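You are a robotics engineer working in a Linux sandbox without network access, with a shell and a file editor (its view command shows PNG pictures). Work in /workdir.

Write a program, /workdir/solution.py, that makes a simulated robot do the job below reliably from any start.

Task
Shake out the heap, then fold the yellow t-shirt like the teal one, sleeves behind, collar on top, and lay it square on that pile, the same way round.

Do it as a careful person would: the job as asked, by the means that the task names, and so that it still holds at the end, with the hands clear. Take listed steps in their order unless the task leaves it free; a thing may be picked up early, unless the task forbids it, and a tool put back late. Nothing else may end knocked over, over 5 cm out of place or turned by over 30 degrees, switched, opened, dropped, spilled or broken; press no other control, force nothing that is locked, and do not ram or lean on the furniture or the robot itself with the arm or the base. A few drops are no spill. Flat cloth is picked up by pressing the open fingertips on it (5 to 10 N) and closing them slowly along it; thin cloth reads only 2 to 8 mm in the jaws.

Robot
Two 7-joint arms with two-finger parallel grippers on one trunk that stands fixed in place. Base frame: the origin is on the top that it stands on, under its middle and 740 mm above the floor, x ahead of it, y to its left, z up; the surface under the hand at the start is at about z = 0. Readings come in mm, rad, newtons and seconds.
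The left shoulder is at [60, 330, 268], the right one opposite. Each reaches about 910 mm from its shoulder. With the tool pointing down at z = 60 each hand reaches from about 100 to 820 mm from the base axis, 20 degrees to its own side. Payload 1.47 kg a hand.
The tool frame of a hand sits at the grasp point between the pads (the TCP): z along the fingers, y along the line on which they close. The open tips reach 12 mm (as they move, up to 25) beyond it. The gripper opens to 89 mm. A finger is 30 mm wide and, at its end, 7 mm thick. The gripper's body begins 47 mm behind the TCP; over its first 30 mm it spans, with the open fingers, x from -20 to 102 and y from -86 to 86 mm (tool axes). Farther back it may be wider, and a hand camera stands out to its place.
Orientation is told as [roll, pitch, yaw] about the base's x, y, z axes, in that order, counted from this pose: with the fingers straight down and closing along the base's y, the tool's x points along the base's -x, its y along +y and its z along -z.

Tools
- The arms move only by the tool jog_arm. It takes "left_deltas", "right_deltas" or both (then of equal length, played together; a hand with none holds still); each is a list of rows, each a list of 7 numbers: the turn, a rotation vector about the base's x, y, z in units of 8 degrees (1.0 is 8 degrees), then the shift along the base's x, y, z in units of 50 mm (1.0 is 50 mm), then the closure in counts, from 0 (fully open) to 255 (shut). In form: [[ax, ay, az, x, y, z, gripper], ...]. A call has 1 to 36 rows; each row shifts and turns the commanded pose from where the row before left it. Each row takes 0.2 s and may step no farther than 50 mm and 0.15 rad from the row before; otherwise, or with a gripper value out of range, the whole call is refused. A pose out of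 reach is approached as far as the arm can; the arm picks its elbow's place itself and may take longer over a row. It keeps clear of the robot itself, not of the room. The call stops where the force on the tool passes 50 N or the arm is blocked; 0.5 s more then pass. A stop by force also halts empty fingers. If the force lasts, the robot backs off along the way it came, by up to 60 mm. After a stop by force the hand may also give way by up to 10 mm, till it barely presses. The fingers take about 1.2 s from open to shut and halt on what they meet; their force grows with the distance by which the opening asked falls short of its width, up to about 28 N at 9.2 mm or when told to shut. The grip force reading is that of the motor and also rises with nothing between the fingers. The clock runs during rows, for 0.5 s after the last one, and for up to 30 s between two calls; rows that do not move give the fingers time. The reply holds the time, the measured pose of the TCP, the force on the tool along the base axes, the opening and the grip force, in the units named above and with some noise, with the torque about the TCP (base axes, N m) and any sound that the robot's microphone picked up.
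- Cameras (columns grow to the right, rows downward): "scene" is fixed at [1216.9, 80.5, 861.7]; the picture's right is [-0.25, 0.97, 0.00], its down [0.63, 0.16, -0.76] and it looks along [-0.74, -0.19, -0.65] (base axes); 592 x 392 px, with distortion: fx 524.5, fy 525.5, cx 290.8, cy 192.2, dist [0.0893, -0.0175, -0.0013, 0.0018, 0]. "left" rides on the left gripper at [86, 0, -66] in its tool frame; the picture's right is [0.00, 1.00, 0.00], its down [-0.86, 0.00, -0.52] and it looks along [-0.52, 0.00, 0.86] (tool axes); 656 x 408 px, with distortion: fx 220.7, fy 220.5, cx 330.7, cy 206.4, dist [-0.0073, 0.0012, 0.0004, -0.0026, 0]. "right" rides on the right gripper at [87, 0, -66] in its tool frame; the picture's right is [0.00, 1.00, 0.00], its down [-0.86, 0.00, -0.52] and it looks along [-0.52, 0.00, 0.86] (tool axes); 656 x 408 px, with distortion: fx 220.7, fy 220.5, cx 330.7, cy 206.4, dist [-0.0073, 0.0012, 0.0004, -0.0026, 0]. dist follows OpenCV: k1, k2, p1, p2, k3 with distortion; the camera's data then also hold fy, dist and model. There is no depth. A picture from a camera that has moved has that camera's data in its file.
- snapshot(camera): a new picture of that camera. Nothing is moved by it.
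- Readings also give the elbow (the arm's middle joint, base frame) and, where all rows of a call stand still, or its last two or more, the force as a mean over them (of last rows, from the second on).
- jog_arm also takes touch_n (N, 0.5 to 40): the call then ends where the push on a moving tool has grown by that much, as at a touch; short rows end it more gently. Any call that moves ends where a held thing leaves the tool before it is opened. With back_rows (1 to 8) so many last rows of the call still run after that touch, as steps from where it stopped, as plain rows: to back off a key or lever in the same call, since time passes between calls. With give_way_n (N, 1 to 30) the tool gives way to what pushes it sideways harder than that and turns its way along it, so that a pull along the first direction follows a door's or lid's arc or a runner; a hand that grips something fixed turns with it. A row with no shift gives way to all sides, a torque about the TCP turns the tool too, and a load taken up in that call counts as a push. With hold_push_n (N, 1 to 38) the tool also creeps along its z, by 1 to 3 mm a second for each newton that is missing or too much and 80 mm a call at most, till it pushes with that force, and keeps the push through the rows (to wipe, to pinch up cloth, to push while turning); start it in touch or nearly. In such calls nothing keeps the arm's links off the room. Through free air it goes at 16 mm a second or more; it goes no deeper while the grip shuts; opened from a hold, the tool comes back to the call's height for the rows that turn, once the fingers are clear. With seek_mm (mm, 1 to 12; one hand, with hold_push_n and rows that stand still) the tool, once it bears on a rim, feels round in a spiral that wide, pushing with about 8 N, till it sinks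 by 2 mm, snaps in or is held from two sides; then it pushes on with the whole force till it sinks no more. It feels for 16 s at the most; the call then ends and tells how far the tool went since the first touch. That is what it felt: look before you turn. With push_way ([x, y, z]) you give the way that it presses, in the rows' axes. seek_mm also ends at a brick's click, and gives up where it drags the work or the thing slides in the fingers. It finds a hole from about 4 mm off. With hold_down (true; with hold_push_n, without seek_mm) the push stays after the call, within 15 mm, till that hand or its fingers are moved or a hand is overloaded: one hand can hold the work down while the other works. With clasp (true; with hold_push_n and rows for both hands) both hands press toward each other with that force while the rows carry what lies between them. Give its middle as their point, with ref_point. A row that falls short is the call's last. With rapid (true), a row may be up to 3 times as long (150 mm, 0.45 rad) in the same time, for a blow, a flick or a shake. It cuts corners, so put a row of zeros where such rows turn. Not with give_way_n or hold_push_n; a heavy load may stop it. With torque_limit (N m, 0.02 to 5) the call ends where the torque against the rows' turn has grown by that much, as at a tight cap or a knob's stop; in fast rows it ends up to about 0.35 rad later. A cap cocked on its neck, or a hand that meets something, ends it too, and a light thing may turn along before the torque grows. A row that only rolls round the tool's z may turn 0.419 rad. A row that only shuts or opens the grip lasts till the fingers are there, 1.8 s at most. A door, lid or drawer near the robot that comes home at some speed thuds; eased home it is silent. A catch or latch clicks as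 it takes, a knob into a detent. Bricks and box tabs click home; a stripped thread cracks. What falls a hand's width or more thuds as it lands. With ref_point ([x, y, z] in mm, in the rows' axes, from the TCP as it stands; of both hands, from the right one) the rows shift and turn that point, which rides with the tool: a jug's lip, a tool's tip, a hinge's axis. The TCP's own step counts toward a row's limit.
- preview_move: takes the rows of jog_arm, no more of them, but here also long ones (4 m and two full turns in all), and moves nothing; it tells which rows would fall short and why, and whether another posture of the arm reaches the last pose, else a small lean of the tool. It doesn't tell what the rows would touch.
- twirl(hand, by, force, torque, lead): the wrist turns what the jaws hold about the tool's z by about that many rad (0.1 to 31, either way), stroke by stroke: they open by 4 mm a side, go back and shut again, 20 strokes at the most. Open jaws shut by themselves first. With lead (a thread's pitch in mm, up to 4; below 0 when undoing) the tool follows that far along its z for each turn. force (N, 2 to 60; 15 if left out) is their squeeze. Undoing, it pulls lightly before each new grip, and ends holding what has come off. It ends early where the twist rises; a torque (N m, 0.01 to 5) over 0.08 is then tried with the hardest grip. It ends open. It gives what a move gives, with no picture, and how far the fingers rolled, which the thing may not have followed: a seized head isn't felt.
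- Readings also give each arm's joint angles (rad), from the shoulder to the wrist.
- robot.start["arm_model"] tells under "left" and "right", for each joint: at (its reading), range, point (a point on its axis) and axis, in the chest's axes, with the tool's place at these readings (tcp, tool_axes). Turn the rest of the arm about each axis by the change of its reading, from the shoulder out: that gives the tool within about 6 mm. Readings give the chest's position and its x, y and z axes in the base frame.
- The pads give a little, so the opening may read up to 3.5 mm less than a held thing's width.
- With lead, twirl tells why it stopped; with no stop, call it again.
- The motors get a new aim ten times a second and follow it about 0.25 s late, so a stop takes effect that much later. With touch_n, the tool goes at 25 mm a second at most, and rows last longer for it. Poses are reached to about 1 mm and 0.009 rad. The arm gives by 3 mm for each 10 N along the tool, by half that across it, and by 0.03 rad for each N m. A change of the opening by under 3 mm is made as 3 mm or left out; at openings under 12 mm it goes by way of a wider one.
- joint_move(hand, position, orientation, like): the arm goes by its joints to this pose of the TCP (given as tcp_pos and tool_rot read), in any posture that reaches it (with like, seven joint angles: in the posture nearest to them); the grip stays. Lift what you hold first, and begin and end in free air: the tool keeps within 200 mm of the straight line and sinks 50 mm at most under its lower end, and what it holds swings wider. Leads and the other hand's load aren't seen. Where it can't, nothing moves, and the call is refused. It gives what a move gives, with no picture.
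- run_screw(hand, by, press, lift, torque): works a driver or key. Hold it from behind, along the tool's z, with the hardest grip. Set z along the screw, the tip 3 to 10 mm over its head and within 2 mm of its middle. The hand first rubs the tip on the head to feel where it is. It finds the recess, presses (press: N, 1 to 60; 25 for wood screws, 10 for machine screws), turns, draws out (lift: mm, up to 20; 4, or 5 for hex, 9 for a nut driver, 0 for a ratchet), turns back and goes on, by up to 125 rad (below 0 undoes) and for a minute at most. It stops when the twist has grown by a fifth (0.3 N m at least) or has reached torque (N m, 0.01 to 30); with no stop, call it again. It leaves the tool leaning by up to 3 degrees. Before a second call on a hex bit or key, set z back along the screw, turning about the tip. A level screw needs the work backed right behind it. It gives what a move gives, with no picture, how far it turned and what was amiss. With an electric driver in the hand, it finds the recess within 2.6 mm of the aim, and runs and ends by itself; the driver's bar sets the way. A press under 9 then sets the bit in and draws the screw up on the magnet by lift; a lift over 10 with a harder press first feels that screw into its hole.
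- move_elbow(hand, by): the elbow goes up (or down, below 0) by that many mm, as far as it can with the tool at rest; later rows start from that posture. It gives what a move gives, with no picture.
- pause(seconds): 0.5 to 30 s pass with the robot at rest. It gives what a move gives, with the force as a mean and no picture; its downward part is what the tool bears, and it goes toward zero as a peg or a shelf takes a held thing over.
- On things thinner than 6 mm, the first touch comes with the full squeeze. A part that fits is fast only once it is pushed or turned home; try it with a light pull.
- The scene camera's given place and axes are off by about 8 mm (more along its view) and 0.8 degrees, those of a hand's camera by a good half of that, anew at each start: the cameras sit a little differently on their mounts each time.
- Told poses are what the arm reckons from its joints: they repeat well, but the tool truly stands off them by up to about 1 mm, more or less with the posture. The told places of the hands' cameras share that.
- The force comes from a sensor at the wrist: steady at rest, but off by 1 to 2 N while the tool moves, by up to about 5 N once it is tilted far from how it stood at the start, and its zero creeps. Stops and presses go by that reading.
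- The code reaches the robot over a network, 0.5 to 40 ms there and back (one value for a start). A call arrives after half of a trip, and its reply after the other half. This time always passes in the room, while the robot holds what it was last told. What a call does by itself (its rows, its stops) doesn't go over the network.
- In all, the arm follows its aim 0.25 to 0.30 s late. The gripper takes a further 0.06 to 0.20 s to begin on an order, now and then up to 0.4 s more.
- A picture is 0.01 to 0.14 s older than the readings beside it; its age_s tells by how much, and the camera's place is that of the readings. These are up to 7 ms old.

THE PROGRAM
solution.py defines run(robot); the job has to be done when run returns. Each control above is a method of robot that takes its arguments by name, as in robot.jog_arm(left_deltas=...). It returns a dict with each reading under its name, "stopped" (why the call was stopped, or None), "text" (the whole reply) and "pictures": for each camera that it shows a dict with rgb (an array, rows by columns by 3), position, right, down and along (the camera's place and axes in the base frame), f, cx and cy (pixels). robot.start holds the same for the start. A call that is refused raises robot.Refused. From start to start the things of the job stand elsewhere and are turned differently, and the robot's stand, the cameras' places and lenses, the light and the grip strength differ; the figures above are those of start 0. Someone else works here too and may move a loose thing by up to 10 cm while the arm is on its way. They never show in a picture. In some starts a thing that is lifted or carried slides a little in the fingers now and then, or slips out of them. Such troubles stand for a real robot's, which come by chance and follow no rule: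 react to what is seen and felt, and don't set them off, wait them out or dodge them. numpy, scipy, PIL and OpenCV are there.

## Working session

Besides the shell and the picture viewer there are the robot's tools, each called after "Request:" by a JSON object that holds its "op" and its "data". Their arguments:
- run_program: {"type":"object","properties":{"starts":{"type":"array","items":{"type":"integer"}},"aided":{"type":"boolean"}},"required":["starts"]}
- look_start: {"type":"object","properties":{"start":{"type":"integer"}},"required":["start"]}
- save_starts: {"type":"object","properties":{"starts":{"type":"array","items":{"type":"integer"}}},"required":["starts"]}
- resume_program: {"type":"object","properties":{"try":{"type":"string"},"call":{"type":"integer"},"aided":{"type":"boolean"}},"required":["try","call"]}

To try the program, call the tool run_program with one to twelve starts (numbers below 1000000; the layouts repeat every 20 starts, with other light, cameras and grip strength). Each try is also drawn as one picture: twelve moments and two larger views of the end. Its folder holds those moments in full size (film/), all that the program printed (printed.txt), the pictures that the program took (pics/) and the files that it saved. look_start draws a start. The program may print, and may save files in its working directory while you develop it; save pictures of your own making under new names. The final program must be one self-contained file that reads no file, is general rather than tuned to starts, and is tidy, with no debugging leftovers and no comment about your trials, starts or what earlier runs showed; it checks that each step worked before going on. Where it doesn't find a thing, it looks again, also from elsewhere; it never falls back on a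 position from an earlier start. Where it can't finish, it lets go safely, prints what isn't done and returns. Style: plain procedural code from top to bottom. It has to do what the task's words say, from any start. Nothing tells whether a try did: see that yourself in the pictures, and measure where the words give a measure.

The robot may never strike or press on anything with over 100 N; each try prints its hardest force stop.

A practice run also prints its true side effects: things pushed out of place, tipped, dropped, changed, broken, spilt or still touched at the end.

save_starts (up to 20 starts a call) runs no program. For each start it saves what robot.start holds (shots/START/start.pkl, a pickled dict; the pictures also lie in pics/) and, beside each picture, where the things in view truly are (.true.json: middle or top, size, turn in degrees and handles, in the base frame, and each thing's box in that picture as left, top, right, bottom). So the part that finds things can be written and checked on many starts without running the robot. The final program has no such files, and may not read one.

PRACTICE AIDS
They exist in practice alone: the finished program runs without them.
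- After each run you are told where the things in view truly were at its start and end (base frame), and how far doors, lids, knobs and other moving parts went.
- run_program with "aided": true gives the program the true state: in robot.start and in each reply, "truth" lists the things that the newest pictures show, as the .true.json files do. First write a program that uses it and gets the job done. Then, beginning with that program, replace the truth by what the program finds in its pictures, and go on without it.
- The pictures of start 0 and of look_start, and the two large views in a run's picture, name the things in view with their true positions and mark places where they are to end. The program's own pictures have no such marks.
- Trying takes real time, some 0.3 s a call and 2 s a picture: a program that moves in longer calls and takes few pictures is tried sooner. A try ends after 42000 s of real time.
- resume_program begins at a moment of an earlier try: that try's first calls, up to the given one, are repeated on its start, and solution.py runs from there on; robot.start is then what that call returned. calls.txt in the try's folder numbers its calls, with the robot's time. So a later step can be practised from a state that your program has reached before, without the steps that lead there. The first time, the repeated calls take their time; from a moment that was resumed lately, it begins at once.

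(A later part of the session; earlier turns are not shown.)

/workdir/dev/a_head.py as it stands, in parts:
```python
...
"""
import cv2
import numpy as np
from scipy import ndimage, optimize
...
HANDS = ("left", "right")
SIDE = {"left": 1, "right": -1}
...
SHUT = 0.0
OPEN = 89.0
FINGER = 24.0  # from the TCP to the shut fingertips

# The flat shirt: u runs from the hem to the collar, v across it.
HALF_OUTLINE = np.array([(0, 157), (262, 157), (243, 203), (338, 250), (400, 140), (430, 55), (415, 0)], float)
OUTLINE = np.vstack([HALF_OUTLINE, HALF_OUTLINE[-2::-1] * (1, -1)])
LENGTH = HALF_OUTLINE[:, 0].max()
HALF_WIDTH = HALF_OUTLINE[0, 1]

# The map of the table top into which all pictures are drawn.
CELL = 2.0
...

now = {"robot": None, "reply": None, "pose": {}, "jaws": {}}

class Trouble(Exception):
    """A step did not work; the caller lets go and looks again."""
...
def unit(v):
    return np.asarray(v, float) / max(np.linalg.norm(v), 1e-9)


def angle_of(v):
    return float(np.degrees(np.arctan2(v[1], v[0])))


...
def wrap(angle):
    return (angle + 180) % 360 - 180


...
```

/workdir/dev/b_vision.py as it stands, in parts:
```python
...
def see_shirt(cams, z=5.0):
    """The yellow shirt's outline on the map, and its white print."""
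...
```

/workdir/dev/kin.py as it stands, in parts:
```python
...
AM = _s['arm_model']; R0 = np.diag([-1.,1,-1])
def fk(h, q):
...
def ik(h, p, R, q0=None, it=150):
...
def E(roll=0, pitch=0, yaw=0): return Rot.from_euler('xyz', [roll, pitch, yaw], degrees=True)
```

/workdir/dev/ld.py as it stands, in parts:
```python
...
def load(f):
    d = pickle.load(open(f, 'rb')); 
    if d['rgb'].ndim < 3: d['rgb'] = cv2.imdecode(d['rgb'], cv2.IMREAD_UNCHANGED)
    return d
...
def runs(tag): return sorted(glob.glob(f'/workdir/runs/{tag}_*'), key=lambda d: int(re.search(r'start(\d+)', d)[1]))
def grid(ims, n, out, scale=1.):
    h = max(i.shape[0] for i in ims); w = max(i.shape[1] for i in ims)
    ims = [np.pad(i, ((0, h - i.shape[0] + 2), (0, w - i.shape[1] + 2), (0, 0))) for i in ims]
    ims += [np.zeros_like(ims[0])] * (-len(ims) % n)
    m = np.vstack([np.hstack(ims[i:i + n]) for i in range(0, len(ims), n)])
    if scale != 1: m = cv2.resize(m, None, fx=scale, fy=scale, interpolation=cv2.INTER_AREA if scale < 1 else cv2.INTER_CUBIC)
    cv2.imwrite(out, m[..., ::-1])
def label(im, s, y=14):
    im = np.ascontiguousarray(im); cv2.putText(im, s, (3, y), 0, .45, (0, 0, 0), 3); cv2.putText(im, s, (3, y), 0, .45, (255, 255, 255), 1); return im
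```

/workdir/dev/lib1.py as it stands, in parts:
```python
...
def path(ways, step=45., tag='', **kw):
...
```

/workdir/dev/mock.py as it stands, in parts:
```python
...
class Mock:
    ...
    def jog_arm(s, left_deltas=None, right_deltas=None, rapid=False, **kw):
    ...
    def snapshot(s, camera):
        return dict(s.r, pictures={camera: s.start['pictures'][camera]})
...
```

```bash
cd /workdir; cat dev/lib1.py; cat dev/e2.py; cat dev/mock.py; cat dev/brief.py; cat dev/ld.py; cat dev/kin.py
```

```text
import time, pickle, os, re
import numpy as np, cv2
from scipy import ndimage
from scipy.spatial.transform import Rotation as Rot
HANDS = ('left', 'right'); SIDE = {'left': 1, 'right': -1}; OTHER = {'left': 'right', 'right': 'left'}
S = {}
def log(*a):
    with open('log.txt', 'a') as f: print(*a, file=f)
def start_no(): return int(re.search(r'start(\d+)', os.getcwd()).group(1))
def truth():
    for t in S['r'].get('truth') or []:
        if 'yellow' in t['name']: S['truth'] = t
    return S.get('truth')
def note(tag, r):
    S['calls'] += 1
    s = f"#{S['calls']} [{tag}] t={r['time_s']:.1f} real={time.time()-S['t0']:.0f} stop={r['stopped']}"
    for h in HANDS:
        s += f"\n    {h[0]} {r[h+'_tcp_pos']} {np.degrees(r[h+'_tool_rot']).round(0)} F{r[h+'_contact_force']} w={r[h+'_width']} g={r[h+'_grip_force']}"
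    for l in r['text'].split('\n'):
        if not re.match(r'(time_s|left_|right_|chest|truth|left joints allow|right joints allow)', l): s += '\n    TEXT ' + l
    t = truth()
    if t: s += f"\n    T {np.array(t['own_corners']).astype(int).tolist()} neck {t['neck']} open {t['lies_open']} top {t['top_z']}"
    log(s)
def begin(robot):
    S.update(robot=robot, r=robot.start, n=0, calls=0, t0=time.time(), grip={}, yaw={}, lean={})
    for h in HANDS:
        w = robot.start[h + '_width']
        S['grip'][h] = 255 if w < 20 else counts(w)
        yaw = np.degrees(robot.start[h + '_tool_rot'][2])
        S['yaw'][h] = SIDE[h] * ((SIDE[h] * yaw + 70) % 360 - 70)
def counts(width): return int(np.clip(round(255 * (1 - width / 89.)), 0, 255))
def pos(h): return np.array(S['r'][h + '_tcp_pos'], float)
def state(h):
    """x, y, z, yaw (degrees, unwrapped), lean x, lean y (degrees toward which the fingers point)"""
    R = Rot.from_euler('xyz', S['r'][h + '_tool_rot'])
    f = R.apply([0, 0, -1.]); n = np.hypot(f[0], f[1])
    lean = f[:2] / max(n, 1e-9) * np.degrees(np.arctan2(n, -f[2]))
    yaw = np.degrees((turn([0, 0, 0, 0, *lean]).inv() * R).as_rotvec()[2])
    S['yaw'][h] += (yaw - S['yaw'][h] + 180) % 360 - 180
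    return np.r_[pos(h), S['yaw'][h], lean]
def turn(s): return Rot.from_rotvec(np.radians([s[5], -s[4], 0])) * Rot.from_rotvec([0, 0, np.radians(s[3])])
def P(p=None, z=None, yaw=None, lean=None, grip=None): return dict(p=p, z=z, yaw=yaw, lean=lean, grip=grip)
def path(ways, step=45., tag='', **kw):
    hands = [h for h in HANDS if any(h in w for w in ways)]
    cur = {h: state(h) for h in hands}; rows = {h: [] for h in hands}; poses = {h: [] for h in hands}
    for w in ways:
        n = w.get('n', 1); st = w.get('step', step); goal = {}
        for h in hands:
            g = cur[h].copy(); a = w.get(h) or P()
            if a['p'] is not None: g[:len(a['p'])] = a['p']
            if a['z'] is not None: g[2] = a['z']
            if a['yaw'] is not None: g[3] = a['yaw']
            if a['lean'] is not None: g[4:] = a['lean']
            goal[h] = g; d = g - cur[h]
            n = max(n, int(np.ceil(np.linalg.norm(d[:3]) / st)), int(np.ceil(np.hypot(d[3], np.hypot(d[4], d[5])) / (20 if kw.get('rapid') else 8.2))))
        for h in hands:
            a = w.get(h) or P(); g0 = S['grip'][h]; g1 = g0 if a['grip'] is None else a['grip']
            for i in range(n):
                s0, s1 = (cur[h] + (goal[h] - cur[h]) * k / n for k in (i, i + 1))
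                g = g0 + (g1 - g0) * (i + 1) / n if w.get('ramp') else g1
                rows[h].append([float(v) for v in (*(np.degrees((turn(s1) * turn(s0).inv()).as_rotvec()) / 8), *((s1 - s0)[:3] / 50), round(g))])
                poses[h].append(s1)
            cur[h] = goal[h]; S['grip'][h] = g1
    N = len(rows[hands[0]])
    for i in range(0, N, 36):
        S['r'] = r = S['robot'].jog_arm(**{h + '_deltas': rows[h][i:i + 36] for h in hands}, **kw)
        for h in hands: S['yaw'][h] = poses[h][min(i + 35, N - 1)][3]
        note(tag, r)
        if r['stopped']: break
    for h in hands:
        e = state(h) - cur[h]
        if np.abs(e).max() > 6: log('    SHORT', h, e.round())
    return r
def move(n=1, ramp=False, left=None, right=None, **kw):
    w = {'n': n, 'ramp': ramp}
    if left: w['left'] = left
    if right: w['right'] = right
    return path([w], **kw)
def snap(c, name=''):
    r = S['robot'].snapshot(camera=c); p = r['pictures'][c]; S['calls'] += 1
    d = {k: (np.array(p[k]) if k in ('rgb', 'position', 'right', 'down', 'along', 'dist') else p[k]) for k in p}
    for t in r.get('truth') or []:
        if 'yellow' in t['name']: S['truth'] = t
    S['n'] += 1
    m = dict(d); m['rgb'] = cv2.imencode('.png', d['rgb'])[1]; m['truth'] = r.get('truth'); m['read'] = {k: v for k, v in S['r'].items() if k.startswith(('left', 'right'))}
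    pickle.dump(m, open(f"s{S['n']:03d}_{name}_{c}.pkl", 'wb'))
    return d
def yaw_for(h, xy, closing, near=None):
    """The yaw at which the jaws close along a direction (degrees)."""
    az = np.degrees(np.arctan2(xy[1] - 330 * SIDE[h], xy[0] - 60))
    near = S['yaw'][h] if near is None else near
    options = [y for y in closing - 90 + 180 * np.arange(-4, 5) if 20 <= SIDE[h] * (y - az) <= 335]
    return float(min(options, key=lambda y: abs(y - near)))
def tip(width): return 12 + 13 * np.sqrt(max(0., 1 - (width / 89.) ** 2))
def angle(v): return float(np.degrees(np.arctan2(v[1], v[0])))
def unit(v): return np.asarray(v, float) / max(np.linalg.norm(v), 1e-9)
def yellow(cam):
    im = cv2.GaussianBlur(cam['rgb'], (0, 0), .7).astype(np.float32) + 1
    r, g, b = im[..., 0], im[..., 1], im[..., 2]
    return (b / g < .56) & (g / r > .62) & (g / r < 1.0) & (g > 30)
def shirt_mask(cam, z=6.):
    m = ortho(cam, z, yellow(cam).astype(np.uint8) * 255) > 127
    m &= (GX < 790) & (np.abs(GY) < 590)
    m = ndimage.binary_opening(m, iterations=2)
    lab, n = ndimage.label(m)
    if not n: return m
    return ndimage.binary_fill_holes(lab == 1 + np.argmax(ndimage.sum(m, lab, range(1, n + 1))))
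def pts(m): return np.c_[GX[m], GY[m]]
def pinch(spots, width=50., force=6., tag='pinch', rows=5):
    """spots: hand -> (xy, closing direction)"""
    path([{h: P(p=xy, z=110, yaw=yaw_for(h, xy, c), lean=(0, 0), grip=counts(width)) for h, (xy, c) in spots.items()}], step=90, rapid=True, tag=tag + ' above')
    for h in spots: snap(h, 'pre')
    move(**{h: P(p=xy, z=tip(width) + 7) for h, (xy, c) in spots.items()}, step=35, tag=tag + ' down')
    path([{'n': 4, **{h: P() for h in spots}}, {'n': rows, 'ramp': True, **{h: P(grip=255) for h in spots}}], hold_push_n=force, tag=tag + ' shut')
def shake(hands, n=2, amp=70):
    z = {h: pos(h)[2] for h in hands}; ways = []
    for i in range(n):
        ways += [{h: P(z=z[h] - amp) for h in hands}, {h: P() for h in hands}, {h: P(z=z[h]) for h in hands}, {h: P() for h in hands}]
    path(ways, step=150, rapid=True, tag='shake')
def lift_drag(a, top, low, look=True):
    s = SIDE[a]; b = OTHER[a]
    path([{a: P(p=(600, -90 * s), z=top, yaw=-10 * s, lean=np.array([.8, -.6 * s]) * (65 if top > 560 else 45)), b: P(p=(300, -330 * s), z=330, yaw=-90 * s - 0, lean=(0, 0), grip=0)}], step=60, rapid=True, tag='lift')
    shake([a])
    snap('scene', 'hang')
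    path([{a: P(p=(450, 45 * s), z=low + (top - low) * .35, yaw=0, lean=np.array([.8, -.6 * s]) * 25)}, {a: P(p=(200, 270 * s), z=low, yaw=30 * s, lean=(0, 0)), b: P(p=(400, -110 * s), z=330, yaw=-20 * s)}], step=45, tag='drag')
def tail(a):
    b = OTHER[a]; cam = snap(b, 'tail'); p = pts(shirt_mask(cam))
    d = np.linalg.norm(p - pos(a)[:2], axis=1); end = p[d > d.max() - 4].mean(0)
    inward = unit(p[np.linalg.norm(p - end, axis=1) < 60].mean(0) - end)
    log('    tail', end.round(), inward.round(2), d.max())
    return end, inward
def lay(x0, x1, top):
    y = {h: pos(h)[1] for h in HANDS}
    path([{h: P(p=(x0 + (x1 - x0) * .4, y[h]), z=top * .42) for h in HANDS}, {h: P(p=(x1 + 40, y[h]), z=70, lean=(-18, 0)) for h in HANDS}, {h: P(p=(x1, y[h]), z=40) for h in HANDS}], step=40, tag='lay')
    path([{h: P(grip=counts(50)) for h in HANDS}, {h: P(z=150) for h in HANDS}], tag='release')
def survey(name):
    move(left=P(p=(330, 130), z=430, yaw=0, lean=(0, 0), grip=0), right=P(p=(330, -130), z=430, yaw=0, lean=(0, 0), grip=0), step=100, rapid=True, tag='survey')
    return [snap(h, name) for h in HANDS]
def stretch(far, force):
    mid = (pos('left') + pos('right')) / 2
    move(**{h: P(p=(mid[0], mid[1] + SIDE[h] * far / 2)) for h in HANDS}, step=5, touch_n=force, tag='stretch')
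def run(robot):
    begin(robot); no = start_no(); truth()
    p = pts(shirt_mask(robot.start['pictures']['left'], 45)); c = p.mean(0); log('heap', c)
    move(left=P(p=c, z=160, grip=counts(45)), right=P(p=(300, -330), z=330, yaw=-90), step=100, rapid=True, tag='above')
    path([{'left': P(z=70)}], tag='down')
    path([{'left': P(grip=255)}, {'n': 3, 'left': P(z=75)}, {'left': P(z=200)}], tag='shut+lift')
    lift_drag('left', 520, 150)
    for a in HANDS:
        b = OTHER[a]
        end, inward = tail(a)
        pinch({b: (end + inward * 24, angle(inward) + (90 if no % 2 else 0))}, width=55 if no % 2 else 45)
        if a == 'left':
            move(left=P(p=(200, 270), grip=0), right=P(z=80), tag='hand over')
            lift_drag('right', 680, 230)
    gap = np.linalg.norm(pos('left') - pos('right')); log('gap', gap)
    path([{'left': P(z=200)}, {h: P(p=(560, SIDE[h] * 240), z=430, yaw=SIDE[h] * 90) for h in HANDS}], step=45, tag='both up')
    stretch(680, 2.5)
    move(**{h: P(p=(560, pos(h)[1] - SIDE[h] * 10)) for h in HANDS}, tag='ease')
    shake(HANDS); snap('scene', 'diag')
    lay(560, 240, 430)
    cams = survey('diag')
    p = pts(shirt_mask(cams[0]) | shirt_mask(cams[1]))
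    t = truth(); hem = sorted([np.array(q[:2]) for q in t['own_corners'][:2]], key=lambda q: -q[1])
    spots = {}
    for h, q in zip(HANDS, hem):
        inward = unit(p[np.linalg.norm(p - q, axis=1) < 60].mean(0) - q)
        spots[h] = (q + inward * 22, angle(inward) + (90 if no % 4 < 2 else 0))
    pinch(spots)
    path([{h: P(z=120) for h in HANDS}, {h: P(p=(560, SIDE[h] * 110), z=490, yaw=SIDE[h] * 180 if 0 else SIDE[h] * 5, lean=(30, 0)) for h in HANDS}], tag='both up')
    stretch(400, 2.5)
    move(**{h: P(p=(560, pos(h)[1] - SIDE[h] * 5)) for h in HANDS}, tag='ease')
    shake(HANDS); snap('scene', 'hem')
    y = {h: pos(h)[1] for h in HANDS}
    path([{h: P(p=(430, y[h]), z=220, lean=(15, 0)) for h in HANDS}, {h: P(p=(250, y[h]), z=70, lean=(-18, 0), yaw=SIDE[h]*5) for h in HANDS}, {h: P(p=(200, y[h]), z=40) for h in HANDS}], step=40, tag='lay')
    path([{h: P(grip=counts(50)) for h in HANDS}, {h: P(z=150) for h in HANDS}], tag='release')
    survey('flat')
"""Kinematic stand-in for the robot: catches coding slips and poses out of reach."""
import sys, os, pickle, numpy as np, cv2, json, copy
sys.path.insert(0, '/workdir/dev')
from kin import *
class Refused(Exception): pass
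class Mock:
    Refused = Refused
    def __init__(s, n):
        s.start = pickle.load(open(f'/workdir/shots/{n}/start.pkl', 'rb'))
        s.start['truth'] = json.load(open(f'/workdir/shots/{n}/pics/000_left.true.json'))['things']
        s.r = {k: v for k, v in s.start.items() if k != 'pictures'}
        s.q = {h: np.array(s.r[h + '_joint angles']) for h in ('left', 'right')}
    def jog_arm(s, left_deltas=None, right_deltas=None, rapid=False, **kw):
        r = s.r = dict(s.r)
        if left_deltas and right_deltas: assert len(left_deltas) == len(right_deltas)
        for h, rows in (('left', left_deltas), ('right', right_deltas)):
            if not rows: continue
            assert 1 <= len(rows) <= 36
            p = np.array(r[h + '_tcp_pos'], float); R = Rot.from_euler('xyz', r[h + '_tool_rot']); worst = (0, 0, None)
            for w in rows:
                w = np.array(w); k = 3 if rapid else 1
                assert np.linalg.norm(w[3:6]) <= k + 1e-6 and np.radians(np.linalg.norm(w[:3]) * 8) <= .15 * k + 1e-6 and 0 <= w[6] <= 255, w
                p = p + w[3:6] * 50; R = Rot.from_rotvec(np.radians(w[:3] * 8)) * R
                s.q[h], e, a = ik(h, p, R, s.q[h], 30)
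                if e + a * 3 > worst[0] + worst[1] * 3: worst = (e, a, p.round(), R.as_euler('xyz', degrees=True).round(), s.q[h].round(2))
            if worst[0] > 2 or worst[1] > 1: print('REACH', h, 't', round(r['time_s'], 1), worst)
            r[h + '_tcp_pos'] = p.round(1).tolist(); r[h + '_tool_rot'] = R.as_euler('xyz').round(4).tolist(); r[h + '_width'] = max(4, 89 * (1 - w[6] / 255)); n = len(rows)
        r['time_s'] += n * .2 + .5; r['text'] = ''; r['pictures'] = {}
        return r
    def snapshot(s, camera):
        return dict(s.r, pictures={camera: s.start['pictures'][camera]})
if __name__ == '__main__':
    n = int(sys.argv[1]); d = f'/workdir/tmp/mock_start{n}'; os.system(f'rm -rf {d}'); os.makedirs(d); os.chdir(d)
    g = {}; exec(open('/workdir/solution.py').read(), g); m = Mock(n); g['run'](m); print('time', m.r['time_s'])
import sys,re
# brief.py dir [tagregex]
txt=open(sys.argv[1]+'/log.txt').read()
pat=sys.argv[2] if len(sys.argv)>2 else '.'
for blk in re.split(r'\n(?=#)',txt):
    L=blk.split('\n')
    if not re.search(pat,L[0]): continue
    out=L[0].replace(' stop=None','')
    for l in L[1:]:
        l=l.strip()
        m=re.match(r'([lr]) \[(.*?)\] \[.*?\] F\[(.*?)\] w=(\S+) g=(\S+)',l)
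        if m: out+=f" |{m[1]} "+','.join(str(round(float(v))) for v in m[2].split(','))+' F'+','.join(str(round(float(v))) for v in m[3].split(','))+f" w{m[4]} g{round(float(m[5]))}"
        elif l.startswith('T ') :
            if '-t' in sys.argv: out+='\n      '+l.replace(', ',',')
        elif l: out+='\n      '+l[:230]
    print(out)
import pickle, glob, numpy as np, cv2, sys, re
from scipy import ndimage
def load(f):
    d = pickle.load(open(f, 'rb')); 
    if d['rgb'].ndim < 3: d['rgb'] = cv2.imdecode(d['rgb'], cv2.IMREAD_UNCHANGED)
    return d
def ytruth(c):
    for t in c.get('truth') or []:
        if 'yellow' in t['name']: return t
def runs(tag): return sorted(glob.glob(f'/workdir/runs/{tag}_*'), key=lambda d: int(re.search(r'start(\d+)', d)[1]))
def grid(ims, n, out, scale=1.):
    h = max(i.shape[0] for i in ims); w = max(i.shape[1] for i in ims)
    ims = [np.pad(i, ((0, h - i.shape[0] + 2), (0, w - i.shape[1] + 2), (0, 0))) for i in ims]
    ims += [np.zeros_like(ims[0])] * (-len(ims) % n)
    m = np.vstack([np.hstack(ims[i:i + n]) for i in range(0, len(ims), n)])
    if scale != 1: m = cv2.resize(m, None, fx=scale, fy=scale, interpolation=cv2.INTER_AREA if scale < 1 else cv2.INTER_CUBIC)
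    cv2.imwrite(out, m[..., ::-1])
def label(im, s, y=14):
    im = np.ascontiguousarray(im); cv2.putText(im, s, (3, y), 0, .45, (0, 0, 0), 3); cv2.putText(im, s, (3, y), 0, .45, (255, 255, 255), 1); return im
import numpy as np, pickle
from scipy.spatial.transform import Rotation as Rot
_s = pickle.load(open('/workdir/shots/0/start.pkl','rb'))
AM = _s['arm_model']; R0 = np.diag([-1.,1,-1])
def fk(h, q):
    m = AM[h]; R = np.eye(3); t = np.zeros(3); pts=[]; axs=[]
    for i in range(7):
        a = np.array(m['axis'][i]); p = np.array(m['point'][i])
        pts.append(R@p+t); axs.append(R@a)
        Ri = Rot.from_rotvec(a/np.linalg.norm(a)*(q[i]-m['at'][i])).as_matrix()
        t = t + R@(p-Ri@p); R = R@Ri
    off = np.array([0,0,268.])
    return R@np.array(m['tcp'])+t+off, R@np.array(m['tool_axes']).T, np.array(pts)+off, np.array(axs)
def ik(h, p, R, q0=None, it=150):
    m = AM[h]; rg = np.array(m['range']); q = np.array(m['at'] if q0 is None else q0, float)
    T = R.as_matrix()@R0
    for k in range(it):
        P, M, pts, axs = fk(h, q)
        e = np.r_[(p-P)/300, Rot.from_matrix(T@M.T).as_rotvec()]
        if np.linalg.norm(e) < 1e-3: break
        J = np.vstack([np.cross(axs, P-pts).T/300, axs.T])
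        e = e*min(1, .3/np.linalg.norm(e))
        w = np.ones(7)
        for _ in range(3):
            dq = w*(J.T@np.linalg.solve((J*w)@J.T+1e-3*np.eye(6), e))
            bad = ((q+dq < rg[:,0]+.03)|(q+dq > rg[:,1]-.03)) & (w>0)
            if not bad.any(): break
            w[bad]=0
        q = np.clip(q+dq, rg[:,0]+.03, rg[:,1]-.03)
    P, M, pts, axs = fk(h, q)
    return q, np.linalg.norm(P-p), np.degrees(Rot.from_matrix(T@M.T).magnitude())
def E(roll=0, pitch=0, yaw=0): return Rot.from_euler('xyz', [roll, pitch, yaw], degrees=True)
```

View /workdir/start0/pics/000_scene.png

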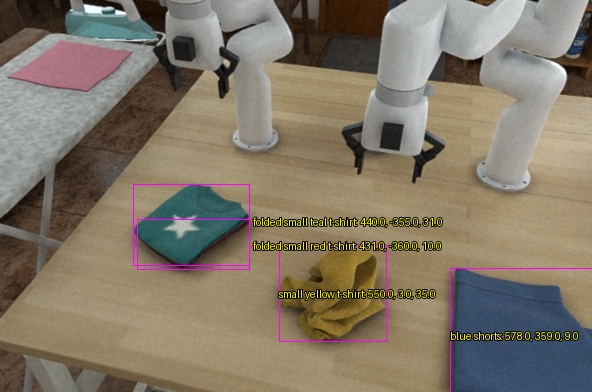

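```bash
cd /workdir; ls tmp | head -80; cat shots/0/pics/000_scene.true.json; ls runs/004_start8; python3 dev/brief.py runs/004_start8 | cut -c1-220 | head -70
```

```text
m0.png
m1.png
mock_start1
{"time_s": 0.0, "things": [{"name": "small yellow t-shirt", "centre": [550.0, 3.0, 35.0], "corners": [[656.0, -26.0, 2.0], [551.0, 96.0, 7.0], [446.0, 12.0, 7.0], [556.0, -116.0, 12.0]], "top_z": 117.0, "own_corners": [[557.0, 47.0, 1.0], [577.0, -3.0, 2.0], [559.0, -113.0, 1.0], [492.0, 43.0, 1.0]], "lies_open": 0.18, "neck": [549.0, -27.0, 56.0], "box": [279, 244, 386, 341]}, {"name": "folded small teal t-shirt", "centre": [440.0, -355.0, 31.0], "size": [189.0, 229.0, 21.0], "yaw": 68.0, "tilt": 0, "foot_top_z": [21.0, 42.0], "box": [133, 184, 249, 265]}, {"name": "folded small red t-shirt", "centre": [431.0, -360.0, 10.0], "size": [189.0, 229.0, 21.0], "yaw": 65.0, "tilt": 0, "foot_top_z": [-2.0, 22.0], "box": [137, 219, 249, 269]}, {"name": "blue shorts", "centre": [578.0, 359.0, 9.0], "corners": [[696.0, 226.0, 8.0], [701.0, 510.0, 7.0], [516.0, 541.0, 5.0], [420.0, 224.0, 7.0]], "top_z": 24.0, "own_corners": [[516.0, 541.0, 5.0], [501.0, 521.0, 13.0], [423.0, 408.0, 2.0], [424.0, 418.0, 14.0]], "lies_open": 0.33, "neck": [420.0, 228.0, 17.0], "box": [450, 268, 602, 399]}]}calls.txt
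film
film.png
log.txt
pics
printed.txt
s001_hang_scene.pkl
s002_tail_right.pkl
s003_pre_right.pkl
s004_hang_scene.pkl
s005_tail_left.pkl
s006_pre_left.pkl
s007_diag_scene.pkl
s008_diag_left.pkl
s009_diag_right.pkl
s010_pre_left.pkl
s011_pre_right.pkl
s012_hem_scene.pkl
s013_flat_left.pkl
s014_flat_right.pkl
solution.py
heap [542.78074561   2.7216112 ]
#1 [above] t=1.7 real=3 |l 543,3,161 F0,0,0 w45.2 g0 |r 300,-330,330 F0,0,1 w88.8 g0
#2 [down] t=2.9 real=17 |l 543,3,69 F0,0,0 w45.2 g0 |r 300,-330,330 F0,0,1 w88.8 g0
#3 [shut+lift] t=6.8 real=142 |l 543,3,200 F0,0,0 w4.4 g25 |r 300,-330,330 F0,0,0 w88.8 g0
#4 [lift] t=8.5 real=196 |l 600,-91,520 F1,0,-2 w4.4 g25 |r 300,-330,330 F0,0,0 w88.8 g0
#5 [shake] t=10.7 real=262 |l 599,-90,522 F0,0,-1 w4.4 g25 |r 300,-330,330 F0,0,0 w88.8 g0
#7 [drag] t=14.8 real=388 |l 200,269,148 F0,0,0 w4.0 g24 |r 400,-110,330 F0,0,0 w88.8 g0
      tail [405. 215.] [-1.   -0.09] 214.74312561756196
#9 [pinch above] t=17.2 real=469 |l 201,269,148 F0,0,0 w4.0 g25 |r 382,213,112 F0,0,0 w44.5 g0
#11 [pinch down] t=18.4 real=515 |l 201,269,148 F0,0,0 w4.0 g25 |r 382,214,31 F0,0,2 w44.5 g0
#12 [pinch shut] t=22.2 real=670 |l 201,269,148 F0,0,0 w4.0 g25 |r 381,214,28 F0,0,5 w3.2 g25
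#13 [hand over] t=24.5 real=729 |l 200,270,148 F0,0,0 w88.8 g0 |r 380,214,75 F-1,0,1 w3.2 g25
#14 [lift] t=27.4 real=807 |l 300,331,331 F0,0,0 w88.8 g0 |r 601,90,681 F-2,2,-2 w3.2 g25
#15 [shake] t=29.7 real=853 |l 300,331,331 F0,0,0 w88.8 g0 |r 600,90,680 F-3,2,-2 w3.2 g25
#17 [drag] t=34.5 real=959 |l 400,111,330 F0,0,0 w88.8 g0 |r 200,-270,230 F0,0,0 w2.9 g25
      tail [495. -91.] [-0.91 -0.41] 347.89695313411414
#19 [pinch above] t=37.0 real=1018 |l 474,-102,111 F0,0,0 w44.5 g0 |r 200,-270,230 F0,0,0 w2.9 g25
#21 [pinch down] t=39.0 real=1066 |l 473,-100,30 F0,0,1 w44.9 g0 |r 200,-270,230 F0,0,0 w2.9 g25
#22 [pinch shut] t=43.0 real=1183 |l 474,-102,30 F-1,0,6 w5.2 g18 |r 200,-270,230 F0,0,0 w2.9 g25
      gap 378.1073657045046
#23 [both up] t=46.3 real=1274 |l 558,236,427 F0,-10,0 w4.8 g16 |r 560,-233,430 F-1,10,0 w2.9 g26
      SHORT right [ 0.  7.  0.  0. -0.  1.]
#24 [stretch] t=47.6 real=1313 stop=stopped in row 4 (left hand): the force on the tool changed by as much as was asked; the commanded pose now lies on the row's line, as far along as the tool got |l 558,241,428 F0,-7,0 
      TEXT stopped in row 4 (left hand): the force on the tool changed by as much as was asked; the commanded pose now lies on the row's line, as far along as the tool got
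      SHORT left [  -1. -100.    1.   -0.   -0.    0.]
      SHORT right [  2. 103.  -0.   0.   0.   0.]
#25 [ease] t=48.4 real=1331 |l 560,234,427 F1,-4,0 w4.4 g16 |r 560,-228,430 F0,4,0 w2.9 g25
#26 [shake] t=50.6 real=1384 |l 560,234,428 F0,-4,-1 w4.4 g16 |r 560,-227,430 F0,4,0 w2.9 g25
#28 [lay] t=54.0 real=1469 |l 243,234,40 F0,-3,0 w4.4 g16 |r 242,-229,42 F0,5,1 w2.9 g25
#29 [release] t=56.7 real=1528 |l 240,235,149 F0,1,0 w49.7 g0 |r 239,-231,149 F0,1,1 w50.1 g0
#30 [survey] t=59.1 real=1539 |l 330,130,430 F0,0,0 w88.8 g0 |r 331,-129,430 F0,0,0 w88.8 g0
#33 [pinch above] t=61.8 real=1548 |l 512,154,110 F0,0,0 w49.7 g0 |r 459,-126,111 F0,0,0 w50.1 g0
#36 [pinch down] t=63.0 real=1558 |l 511,153,30 F0,0,0 w49.7 g0 |r 459,-126,30 F0,0,0 w50.1 g0
#37 [pinch shut] t=71.6 real=1718 |l 513,150,27 F0,-1,6 w4.0 g19 |r 461,-124,27 F-1,1,6 w4.0 g7
#38 [both up] t=74.7 real=1784 |l 558,113,486 F1,-1,-1 w4.0 g18 |r 559,-112,488 F-1,0,-1 w4.0 g7
#39 [stretch] t=76.5 real=1815 stop=stopped in row 6 (right hand): the force on the tool changed by as much as was asked; the commanded pose now lies on the row's line, as far along as the tool got |l 558,133,486 F0,-2,-
      TEXT stopped in row 6 (right hand): the force on the tool changed by as much as was asked; the commanded pose now lies on the row's line, as far along as the tool got
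      SHORT left [ -1. -68.  -0.   0.  -0.  -0.]
      SHORT right [-0. 68. -0. -0. -0.  0.]
#40 [ease] t=77.3 real=1827 |l 561,128,486 F0,-1,-1 w4.0 g18 |r 560,-127,488 F-1,1,0 w4.0 g7
#41 [shake] t=79.6 real=1862 |l 560,128,487 F1,-1,-1 w4.0 g19 |r 560,-127,488 F-1,1,0 w4.0 g7
#43 [lay] t=83.4 real=1936 |l 200,129,40 F0,0,0 w4.0 g18 |r 201,-127,40 F0,1,0 w4.0 g7
#44 [release] t=85.5 real=1964 |l 200,128,149 F0,0,0 w50.1 g0 |r 200,-127,150 F0,1,1 w50.1 g0
#45 [survey] t=86.9 real=1968 |l 330,130,430 F0,0,0 w88.8 g0 |r 330,-130,430 F0,0,0 w88.8 g0
```

```bash
cd /workdir; cat > tmp/v.py <<'EOF'
exec(open('dev/ld.py').read()); exec(open('dev/a_head.py').read()); exec(open('dev/b_vision.py').read())
ims=[]
for d in runs('004'):
    for name in ('diag','flat'):
        fs=[f for f in sorted(glob.glob(d+f'/s*_{name}_*.pkl')) if 'scene' not in f]
        if len(fs)<2: continue
        v=see_shirt([load(f) for f in fs]); im=v['rgb'].astype(np.uint8)[::-1,::-1]
        ims.append(label(im[:,120:-120], d.split('_')[-1]+' '+name))
grid(ims,4,'tmp/m0.png',1); print(len(ims))
EOF
python3 tmp/v.py
```

```text
24
```

View /workdir/tmp/m0.png

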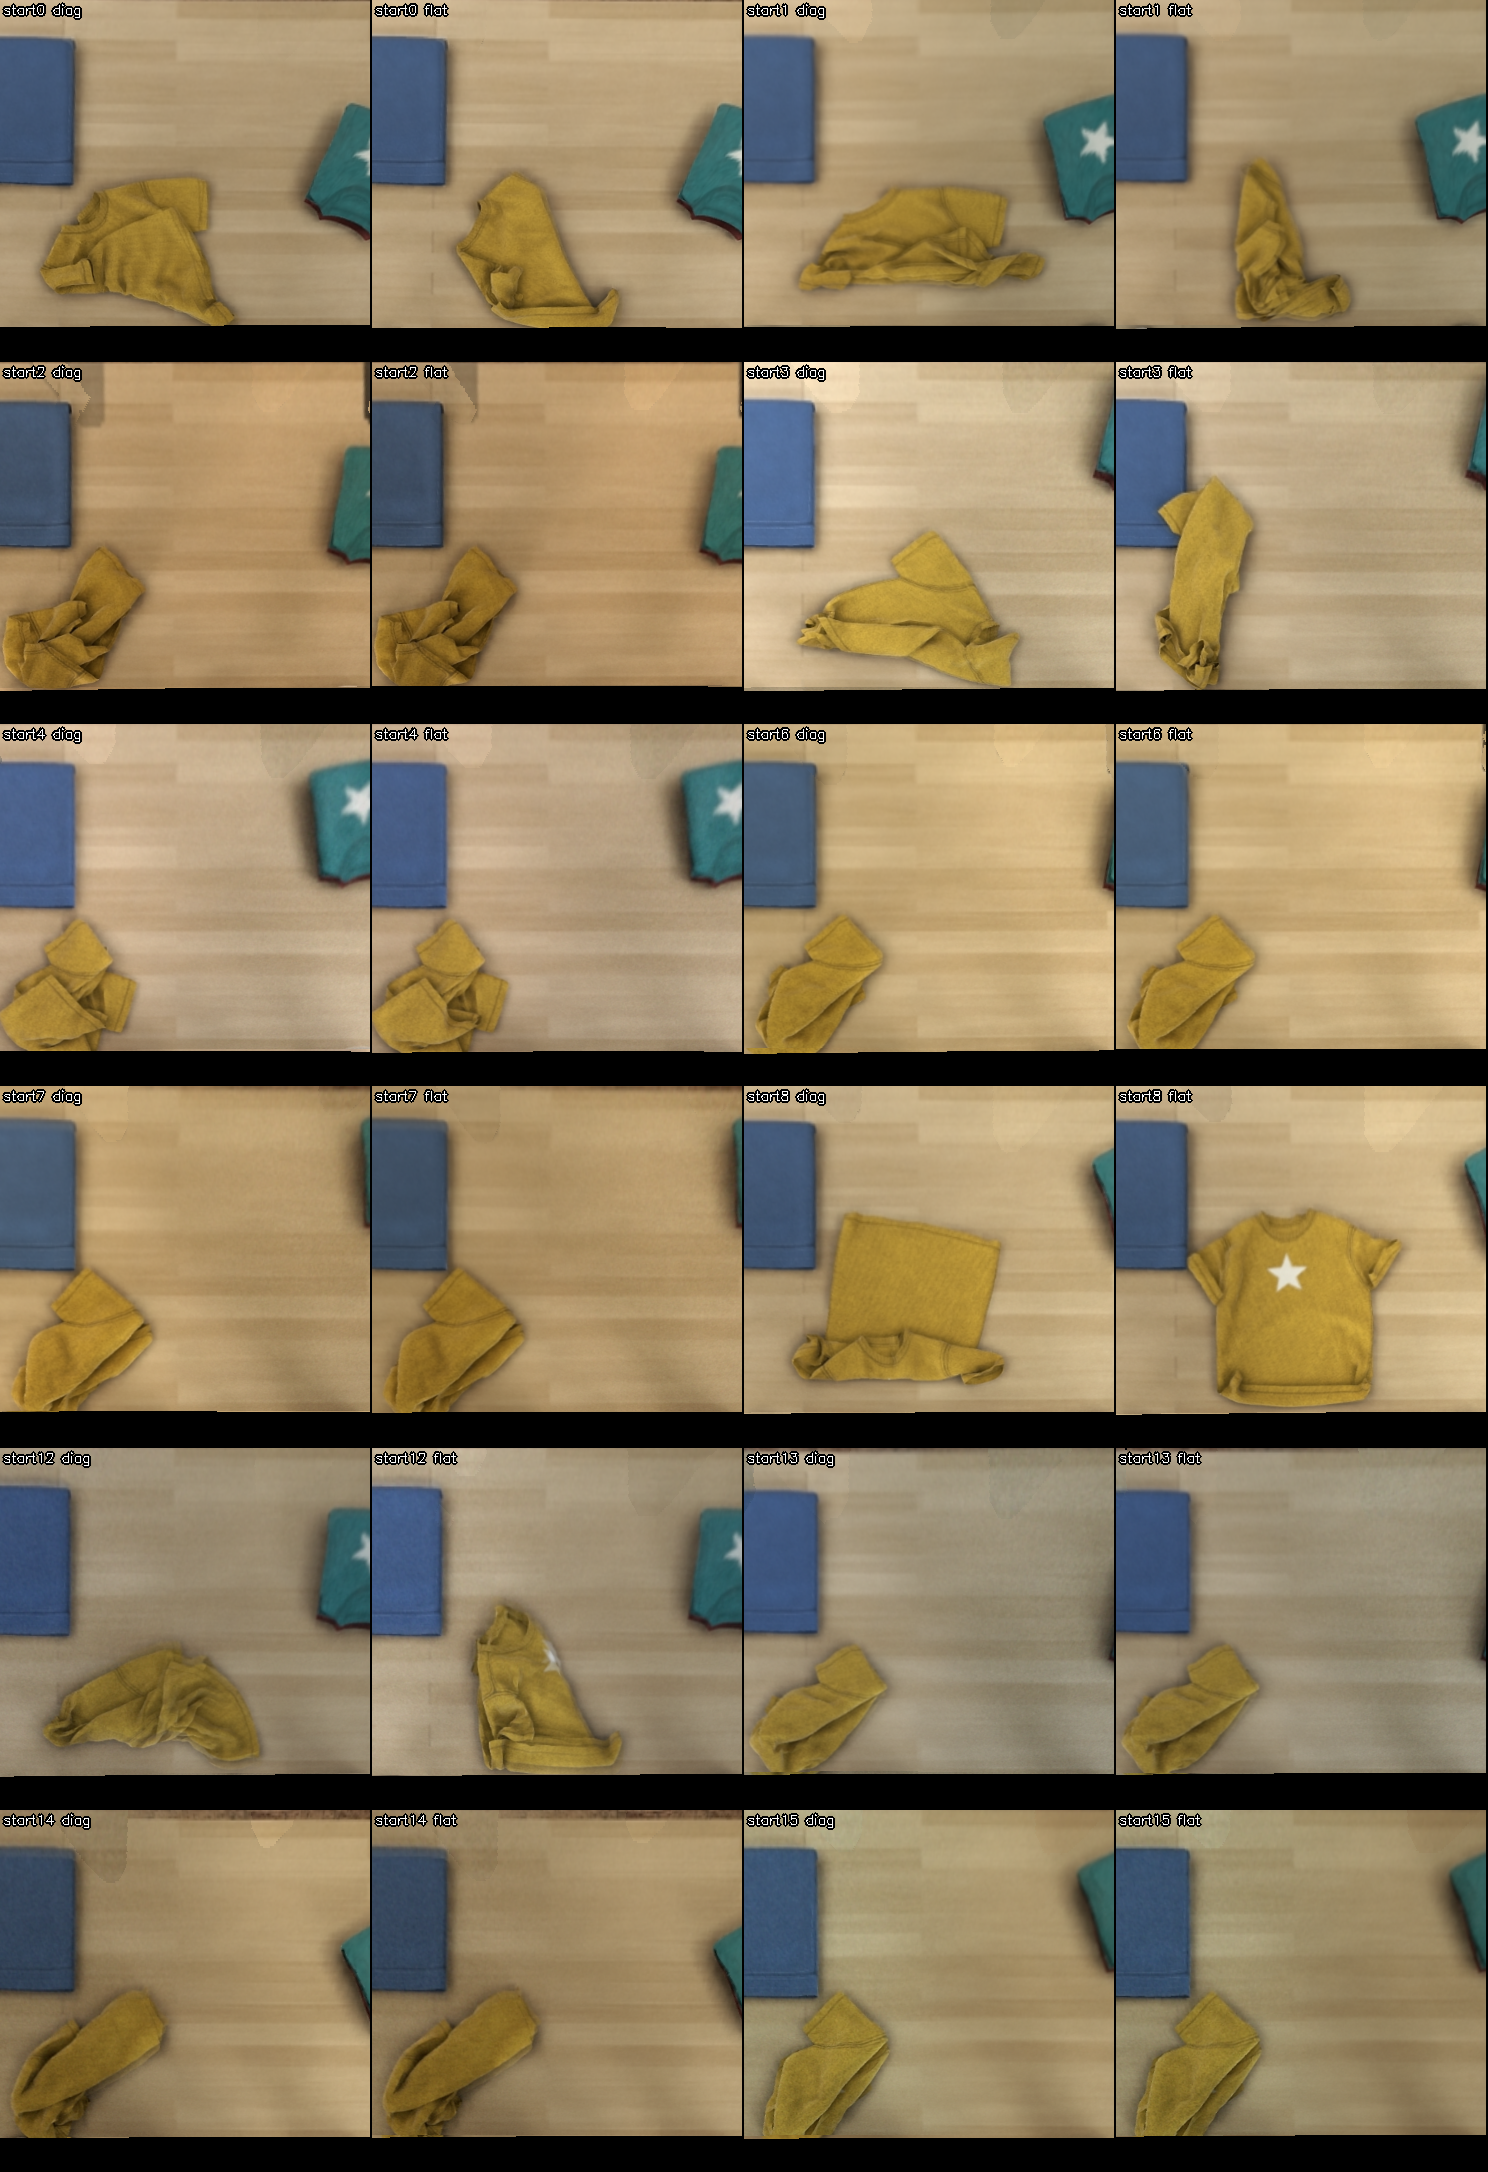

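```bash
cd /workdir; cat > dev/c_motion.py <<'EOF'


# ---------------------------------------------------------------- the arms
# A pose is (x, y, z of the shut fingertips, yaw, lean toward x, lean toward y).
# A way gives a pose for one hand or for both.

def rotation(pose):
    return Rotation.from_rotvec(np.radians([pose[5], -pose[4], 0])) * Rotation.from_rotvec([0, 0, np.radians(pose[3])])


def pointing(lean):
    tilt = np.radians(np.linalg.norm(lean))
    return np.r_[unit(lean) * np.sin(tilt), -np.cos(tilt)]


def pose_of(hand):
    turn = Rotation.from_euler("xyz", now["reply"][hand + "_tool_rot"])
    fingers = turn.apply([0, 0, -1])
    lean = unit(fingers[:2]) * np.degrees(np.arctan2(np.linalg.norm(fingers[:2]), -fingers[2]))
    yaw = np.degrees((rotation([0, 0, 0, 0, *lean]).inv() * turn).as_rotvec()[2])
    yaw = now["yaw"][hand] + wrap(yaw - now["yaw"][hand])
    return np.r_[now["reply"][hand + "_tcp_pos"] + FINGER * fingers, yaw, lean]


def pose(hand, xy, z, yaw=None, lean=(0, 0)):
    """A pose that leans as asked, or as little otherwise as the arm's reach allows."""
    tip = np.r_[xy, z]
    outward = unit(tip[:2] - SHOULDER[hand][:2])

    def strain(extra):
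        span = np.linalg.norm(tip - WRIST * pointing(lean + extra * outward) - SHOULDER[hand])
        return max(span - LONGEST, SHORTEST - span, 0) + 0.1 * abs(extra)

    return np.r_[tip, now["yaw"][hand] if yaw is None else yaw, lean + min(range(-40, 66), key=strain) * outward]


def shifted(hand, shift):
    return pose_of(hand) + np.r_[shift, 0, 0, 0]


def wrist_margin(hand, pose):
    """How far the last joint is from the nearer end of its range."""
    turned = SIDE[hand] * (pose[3] - angle_of(pose[:2] - SHOULDER[hand][:2]))
    return min(turned, 360 - turned)


def arm_balls(hand, pose):
    """Balls (x, y, z, radius) that enclose a hand and its arm, with the elbow up."""
    balls = HAND_BALLS.copy()
    balls[:, :3] = rotation(pose).apply(balls[:, :3]) + pose[:3]
    wrist, shoulder = pose[:3] - WRIST * pointing(pose[4:]), SHOULDER[hand]
    line, span = unit(wrist - shoulder), np.linalg.norm(wrist - shoulder)
    along = (span ** 2 + UPPER_ARM ** 2 - FOREARM ** 2) / (2 * span)
    elbow = shoulder + along * line + np.sqrt(max(UPPER_ARM ** 2 - along ** 2, 0)) * unit((0, 0, 1) - line[2] * line)
    links = np.vstack([np.linspace(wrist, elbow, 9), np.linspace(elbow, shoulder, 6)])
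    return np.vstack([balls, np.c_[links, np.full(len(links), 50)]])


def clearance(ways):
    """The least gap between the two arms along some ways."""
    current = {hand: ways[0][hand] if hand in ways[0] else pose_of(hand) for hand in HANDS}
    least = np.inf
    for way in ways:
        goal = {**current, **way}
        for part in np.linspace(0, 1, 9):
            a, b = (arm_balls(hand, current[hand] + part * (goal[hand] - current[hand])) for hand in HANDS)
            least = min(least, (np.linalg.norm(a[:, None, :3] - b[:, :3], axis=2) - a[:, None, 3] - b[:, 3]).min())
        current = goal
    return least


def with_yaws(ways):
    """The same ways with each hand turned by the half turns that suit the wrists and keep the arms apart."""
    choices = []
    for halves in itertools.product(range(-3, 4), repeat=len(ways[0])):
        extra = {hand: np.array([0, 0, 0, 180 * n, 0, 0]) for hand, n in zip(ways[0], halves)}
        turned = [{hand: way[hand] + extra[hand] for hand in way} for way in ways]
        if all(wrist_margin(hand, way[hand]) >= 14 for way in turned for hand in way):
            gap = clearance(turned)
            if gap > 5:
                choices.append((min(gap, 35) - sum(abs(p[3]) for p in turned[0].values()) / 100, turned))
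    if not choices:
        raise Trouble("the hands have no room there")
    return max(choices, key=lambda choice: choice[0])[1]


def holds(hand):
    return now["jaws"][hand] == SHUT and now["reply"][hand + "_width"] > 1.0


def go(ways, jaws=None, step=45, **options):
    """Moves along some ways. jaws is one opening, or a list with one for each way."""
    hands = [hand for hand in HANDS if any(hand in way for way in ways)]
    carrying = [hand for hand in hands if holds(hand) and jaws is None]
    current = {hand: pose_of(hand) for hand in hands}
    rows, yaws = {hand: [] for hand in hands}, {hand: [] for hand in hands}
    for way, opening in zip(ways, jaws if isinstance(jaws, list) else [jaws] * len(ways)):
        goal = {**current, **way}
        count = int(np.ceil(max(max(np.linalg.norm(goal[hand][:3] - current[hand][:3]) / step,
                                    np.linalg.norm(goal[hand][3:] - current[hand][3:]) / (20 if step > 50 else 7.5),
                                    0.5) for hand in hands)))
        for hand in hands:
            if opening is not None:
                now["jaws"][hand] = opening
            poses = np.linspace(current[hand], goal[hand], count + 1)
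            for a, b in zip(poses, poses[1:]):
                turn = np.degrees((rotation(b) * rotation(a).inv()).as_rotvec())
                shift = b[:3] - a[:3] - FINGER * (pointing(b[4:]) - pointing(a[4:]))
                rows[hand].append([*(turn / 8).tolist(), *(shift / 50).tolist(),
                                   round(255 * (1 - now["jaws"][hand] / OPEN))])
                yaws[hand].append(b[3])
        current = goal
    if step > 50:
        options["rapid"] = True
    for first in range(0, len(rows[hands[0]]), 36):
        now["reply"] = now["robot"].jog_arm(**{hand + "_deltas": rows[hand][first:first + 36] for hand in hands},
                                            **options)
        for hand in hands:
            now["yaw"][hand] = yaws[hand][first:first + 36][-1]
            read_yaw(hand)
        if not all(holds(hand) for hand in carrying):
            raise Trouble("the cloth slipped out of the fingers")
        if now["reply"]["stopped"]:
            if "touch_n" in options:
                return
            raise Trouble(now["reply"]["stopped"])
    if "hold_push_n" not in options and any(np.linalg.norm(pose_of(hand) - current[hand]) > 20 for hand in hands):
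        raise Trouble("a hand fell short of its aim")


def read_yaw(hand):
    """Counts the yaw's whole turns from the last joint, which stands at 0 in the middle of the range."""
    here = pose_of(hand)
    guess = angle_of(here[:2] - SHOULDER[hand][:2]) + SIDE[hand] * (
        180 + np.degrees(now["reply"][hand + "_joint angles"][6]))
    now["yaw"][hand] = guess + wrap(here[3] - guess)


def travel(way, jaws=None):
    """Takes empty hands to a way: together, or one after the other if they would meet."""
    start = {hand: pose_of(hand) for hand in HANDS}
    orders = [[way]] + [[{hand: way[hand]}, way] for hand in way if len(way) == 2]
    gaps = [min(clearance([start] + order), 30) for order in orders]
    go(orders[int(np.argmax(gaps))], jaws, step=100)


def picture(hand):
    return now["robot"].snapshot(camera=hand)["pictures"][hand]


def lookout(hand):
    return pose(hand, (290, 130 * SIDE[hand]), 425, 0)


def survey():
    travel({hand: lookout(hand) for hand in HANDS}, OPEN)
    return [picture(hand) for hand in HANDS]


def pinch(way, view, opening):
    """Pinches up the cloth at a way on the table, after a close look that it still lies there."""
    travel({hand: way[hand] + (0, 0, 100, 0, 0, 0) for hand in way}, opening)
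    way = {hand: way[hand] + np.r_[drift(view, see_shirt([picture(hand)], view["z"]), way[hand][:2]), 0, 0, 0, 0]
           for hand in way}
    go([way], step=35)
    still = {hand: pose_of(hand) for hand in way}
    go([still] * 9, [opening] * 4 + list(np.linspace(opening, SHUT, 6)[1:]), hold_push_n=6)
    if not all(holds(hand) for hand in way):
        raise Trouble("the fingers closed on nothing")


def release(hands, away=(0, 0), opening=40):
    """Opens the fingers and draws them off the cloth."""
    go([{hand: pose_of(hand) for hand in hands},
        {hand: shifted(hand, (*away, 25)) for hand in hands},
        {hand: pose(hand, pose_of(hand)[:2] + away, pose_of(hand)[2] + 110) for hand in hands}], opening)


def shake(hands):
    up, down = ({hand: shifted(hand, (0, 0, z)) for hand in hands} for z in (0, -90))
    go([down, down, up, up] * 2, step=140)
EOF
python3 - <<'EOF'
import re
s=open('/workdir/dev/a_head.py').read()
s=s.replace('import cv2\n','import itertools\n\nimport cv2\n')
s=s.replace('''FINGER = 24.0  # from the TCP to the shut fingertips
''','''FINGER = 24.0  # from the TCP to the shut fingertips
WRIST = 271.0  # from the shut fingertips back to the wrist's centre
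UPPER_ARM, FOREARM = 298.0, 435.0
SHORTEST, LONGEST = 240.0, 705.0  # from the shoulder to the wrist
SHOULDER = {hand: np.array([60.0, 330.0 * SIDE[hand], 268.0]) for hand in HANDS}
# Balls (x, y, z, radius) that enclose a hand which points down, from its fingertips.
HAND_BALLS = np.array([(0, 0, 24, 30), (0, 50, 79, 38), (0, -50, 79, 38), (0, 0, 124, 58), (-80, 0, 99, 28),
                       (0, 0, 194, 50), (0, 0, 271, 55)], float)
''')
s=s.replace('now = {"robot": None, "reply": None, "pose": {}, "jaws": {}}','now = {"robot": None, "reply": None, "yaw": {}, "jaws": {}}')
open('/workdir/dev/a_head.py','w').write(s)
EOF
python3 - <<'EOF'
import sys; sys.path.insert(0,'/workdir/dev')
from kin import *
for h in ('left','right'):
    print(h, np.round(AM[h]['range'],2).tolist())
    P,M,pts,axs=fk(h,AM[h]['at']); print(P.round(), pts.round().tolist())
    s=1 if h=='left' else -1
    q=np.array([.72,-.3,0,1.75,0,1.65,-2.42])
    for xy,yaw in (((290,130),0),((290,130),90),((290,130),180),((600,150),180),((600,150),270)):
        q,e,a=ik(h,np.array([xy[0],s*xy[1],300.]),E(yaw=s*yaw),q,300); P,M,pts,axs=fk(h,q)
        az=np.degrees(np.arctan2(s*xy[1]-330*s,xy[0]-60))
        print(xy,s*yaw,'az',az.round(),'q',q.round(2),round(e,1),'guess',(az+s*(180+np.degrees(q[6]))).round(), 'span',np.linalg.norm(pts[5]-pts[1]).round(), np.linalg.norm(pts[3]-pts[1]).round(), np.linalg.norm(pts[5]-pts[3]).round(), np.linalg.norm(P-pts[5]).round())
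EOF
```

```text
left [[-3.05, 3.05], [-2.02, 2.06], [-3.05, 3.05], [-0.05, 3.16], [-3.05, 3.05], [-1.66, 3.11], [-3.05, 3.05]]
[459.  59. 273.] [[60.0, 330.0, 268.0], [60.0, 330.0, 268.0], [65.0, 327.0, 561.0], [108.0, 298.0, 560.0], [397.0, 101.0, 520.0], [397.0, 101.0, 520.0], [459.0, 59.0, 423.0]]
(290, 130) 0 az -41.0 q [ 0.72 -0.6  -0.    2.37 -0.    1.37 -2.42] 0.0 guess 0.0 span 361.0 298.0 351.0 258.0
(290, 130) 90 az -41.0 q [ 0.35 -0.63  0.27  2.37  0.16  1.39 -1.03] 0.0 guess 80.0 span 362.0 298.0 351.0 258.0
(290, 130) 180 az -41.0 q [-0.03 -0.73  0.54  2.36  0.35  1.45  0.34] 0.0 guess 159.0 span 365.0 298.0 351.0 258.0
(600, 150) 180 az -18.0 q [-0.22  0.39  0.7   1.42 -0.25  1.42  0.48] 0.1 guess 189.0 span 567.0 298.0 351.0 258.0
(600, 150) 270 az -18.0 q [-0.05  0.35  0.48  1.42 -0.16  1.41  1.99] 0.0 guess 276.0 span 567.0 298.0 351.0 258.0
right [[-3.05, 3.05], [-2.02, 2.06], [-3.05, 3.05], [-0.05, 3.16], [-3.05, 3.05], [-1.66, 3.11], [-3.05, 3.05]]
[ 362. -332.  329.] [[60.0, -330.0, 268.0], [60.0, -330.0, 268.0], [-55.0, -518.0, 461.0], [-13.0, -511.0, 493.0], [297.0, -370.0, 576.0], [297.0, -370.0, 576.0], [363.0, -332.0, 479.0]]
(290, 130) 0 az 41.0 q [ 0.72 -0.6  -0.    2.37 -0.    1.37 -2.42] 0.0 guess -0.0 span 361.0 298.0 351.0 258.0
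(290, 130) -90 az 41.0 q [ 0.35 -0.63  0.27  2.37  0.16  1.39 -1.03] 0.0 guess -80.0 span 362.0 298.0 351.0 258.0
(290, 130) -180 az 41.0 q [-0.03 -0.73  0.54  2.36  0.35  1.45  0.34] 0.0 guess -159.0 span 365.0 298.0 351.0 258.0
(600, 150) -180 az 18.0 q [-0.22  0.39  0.7   1.42 -0.25  1.42  0.48] 0.1 guess -189.0 span 567.0 298.0 351.0 258.0
(600, 150) -270 az 18.0 q [-0.05  0.35  0.48  1.42 -0.16  1.41  1.99] 0.0 guess -276.0 span 567.0 298.0 351.0 258.0
```

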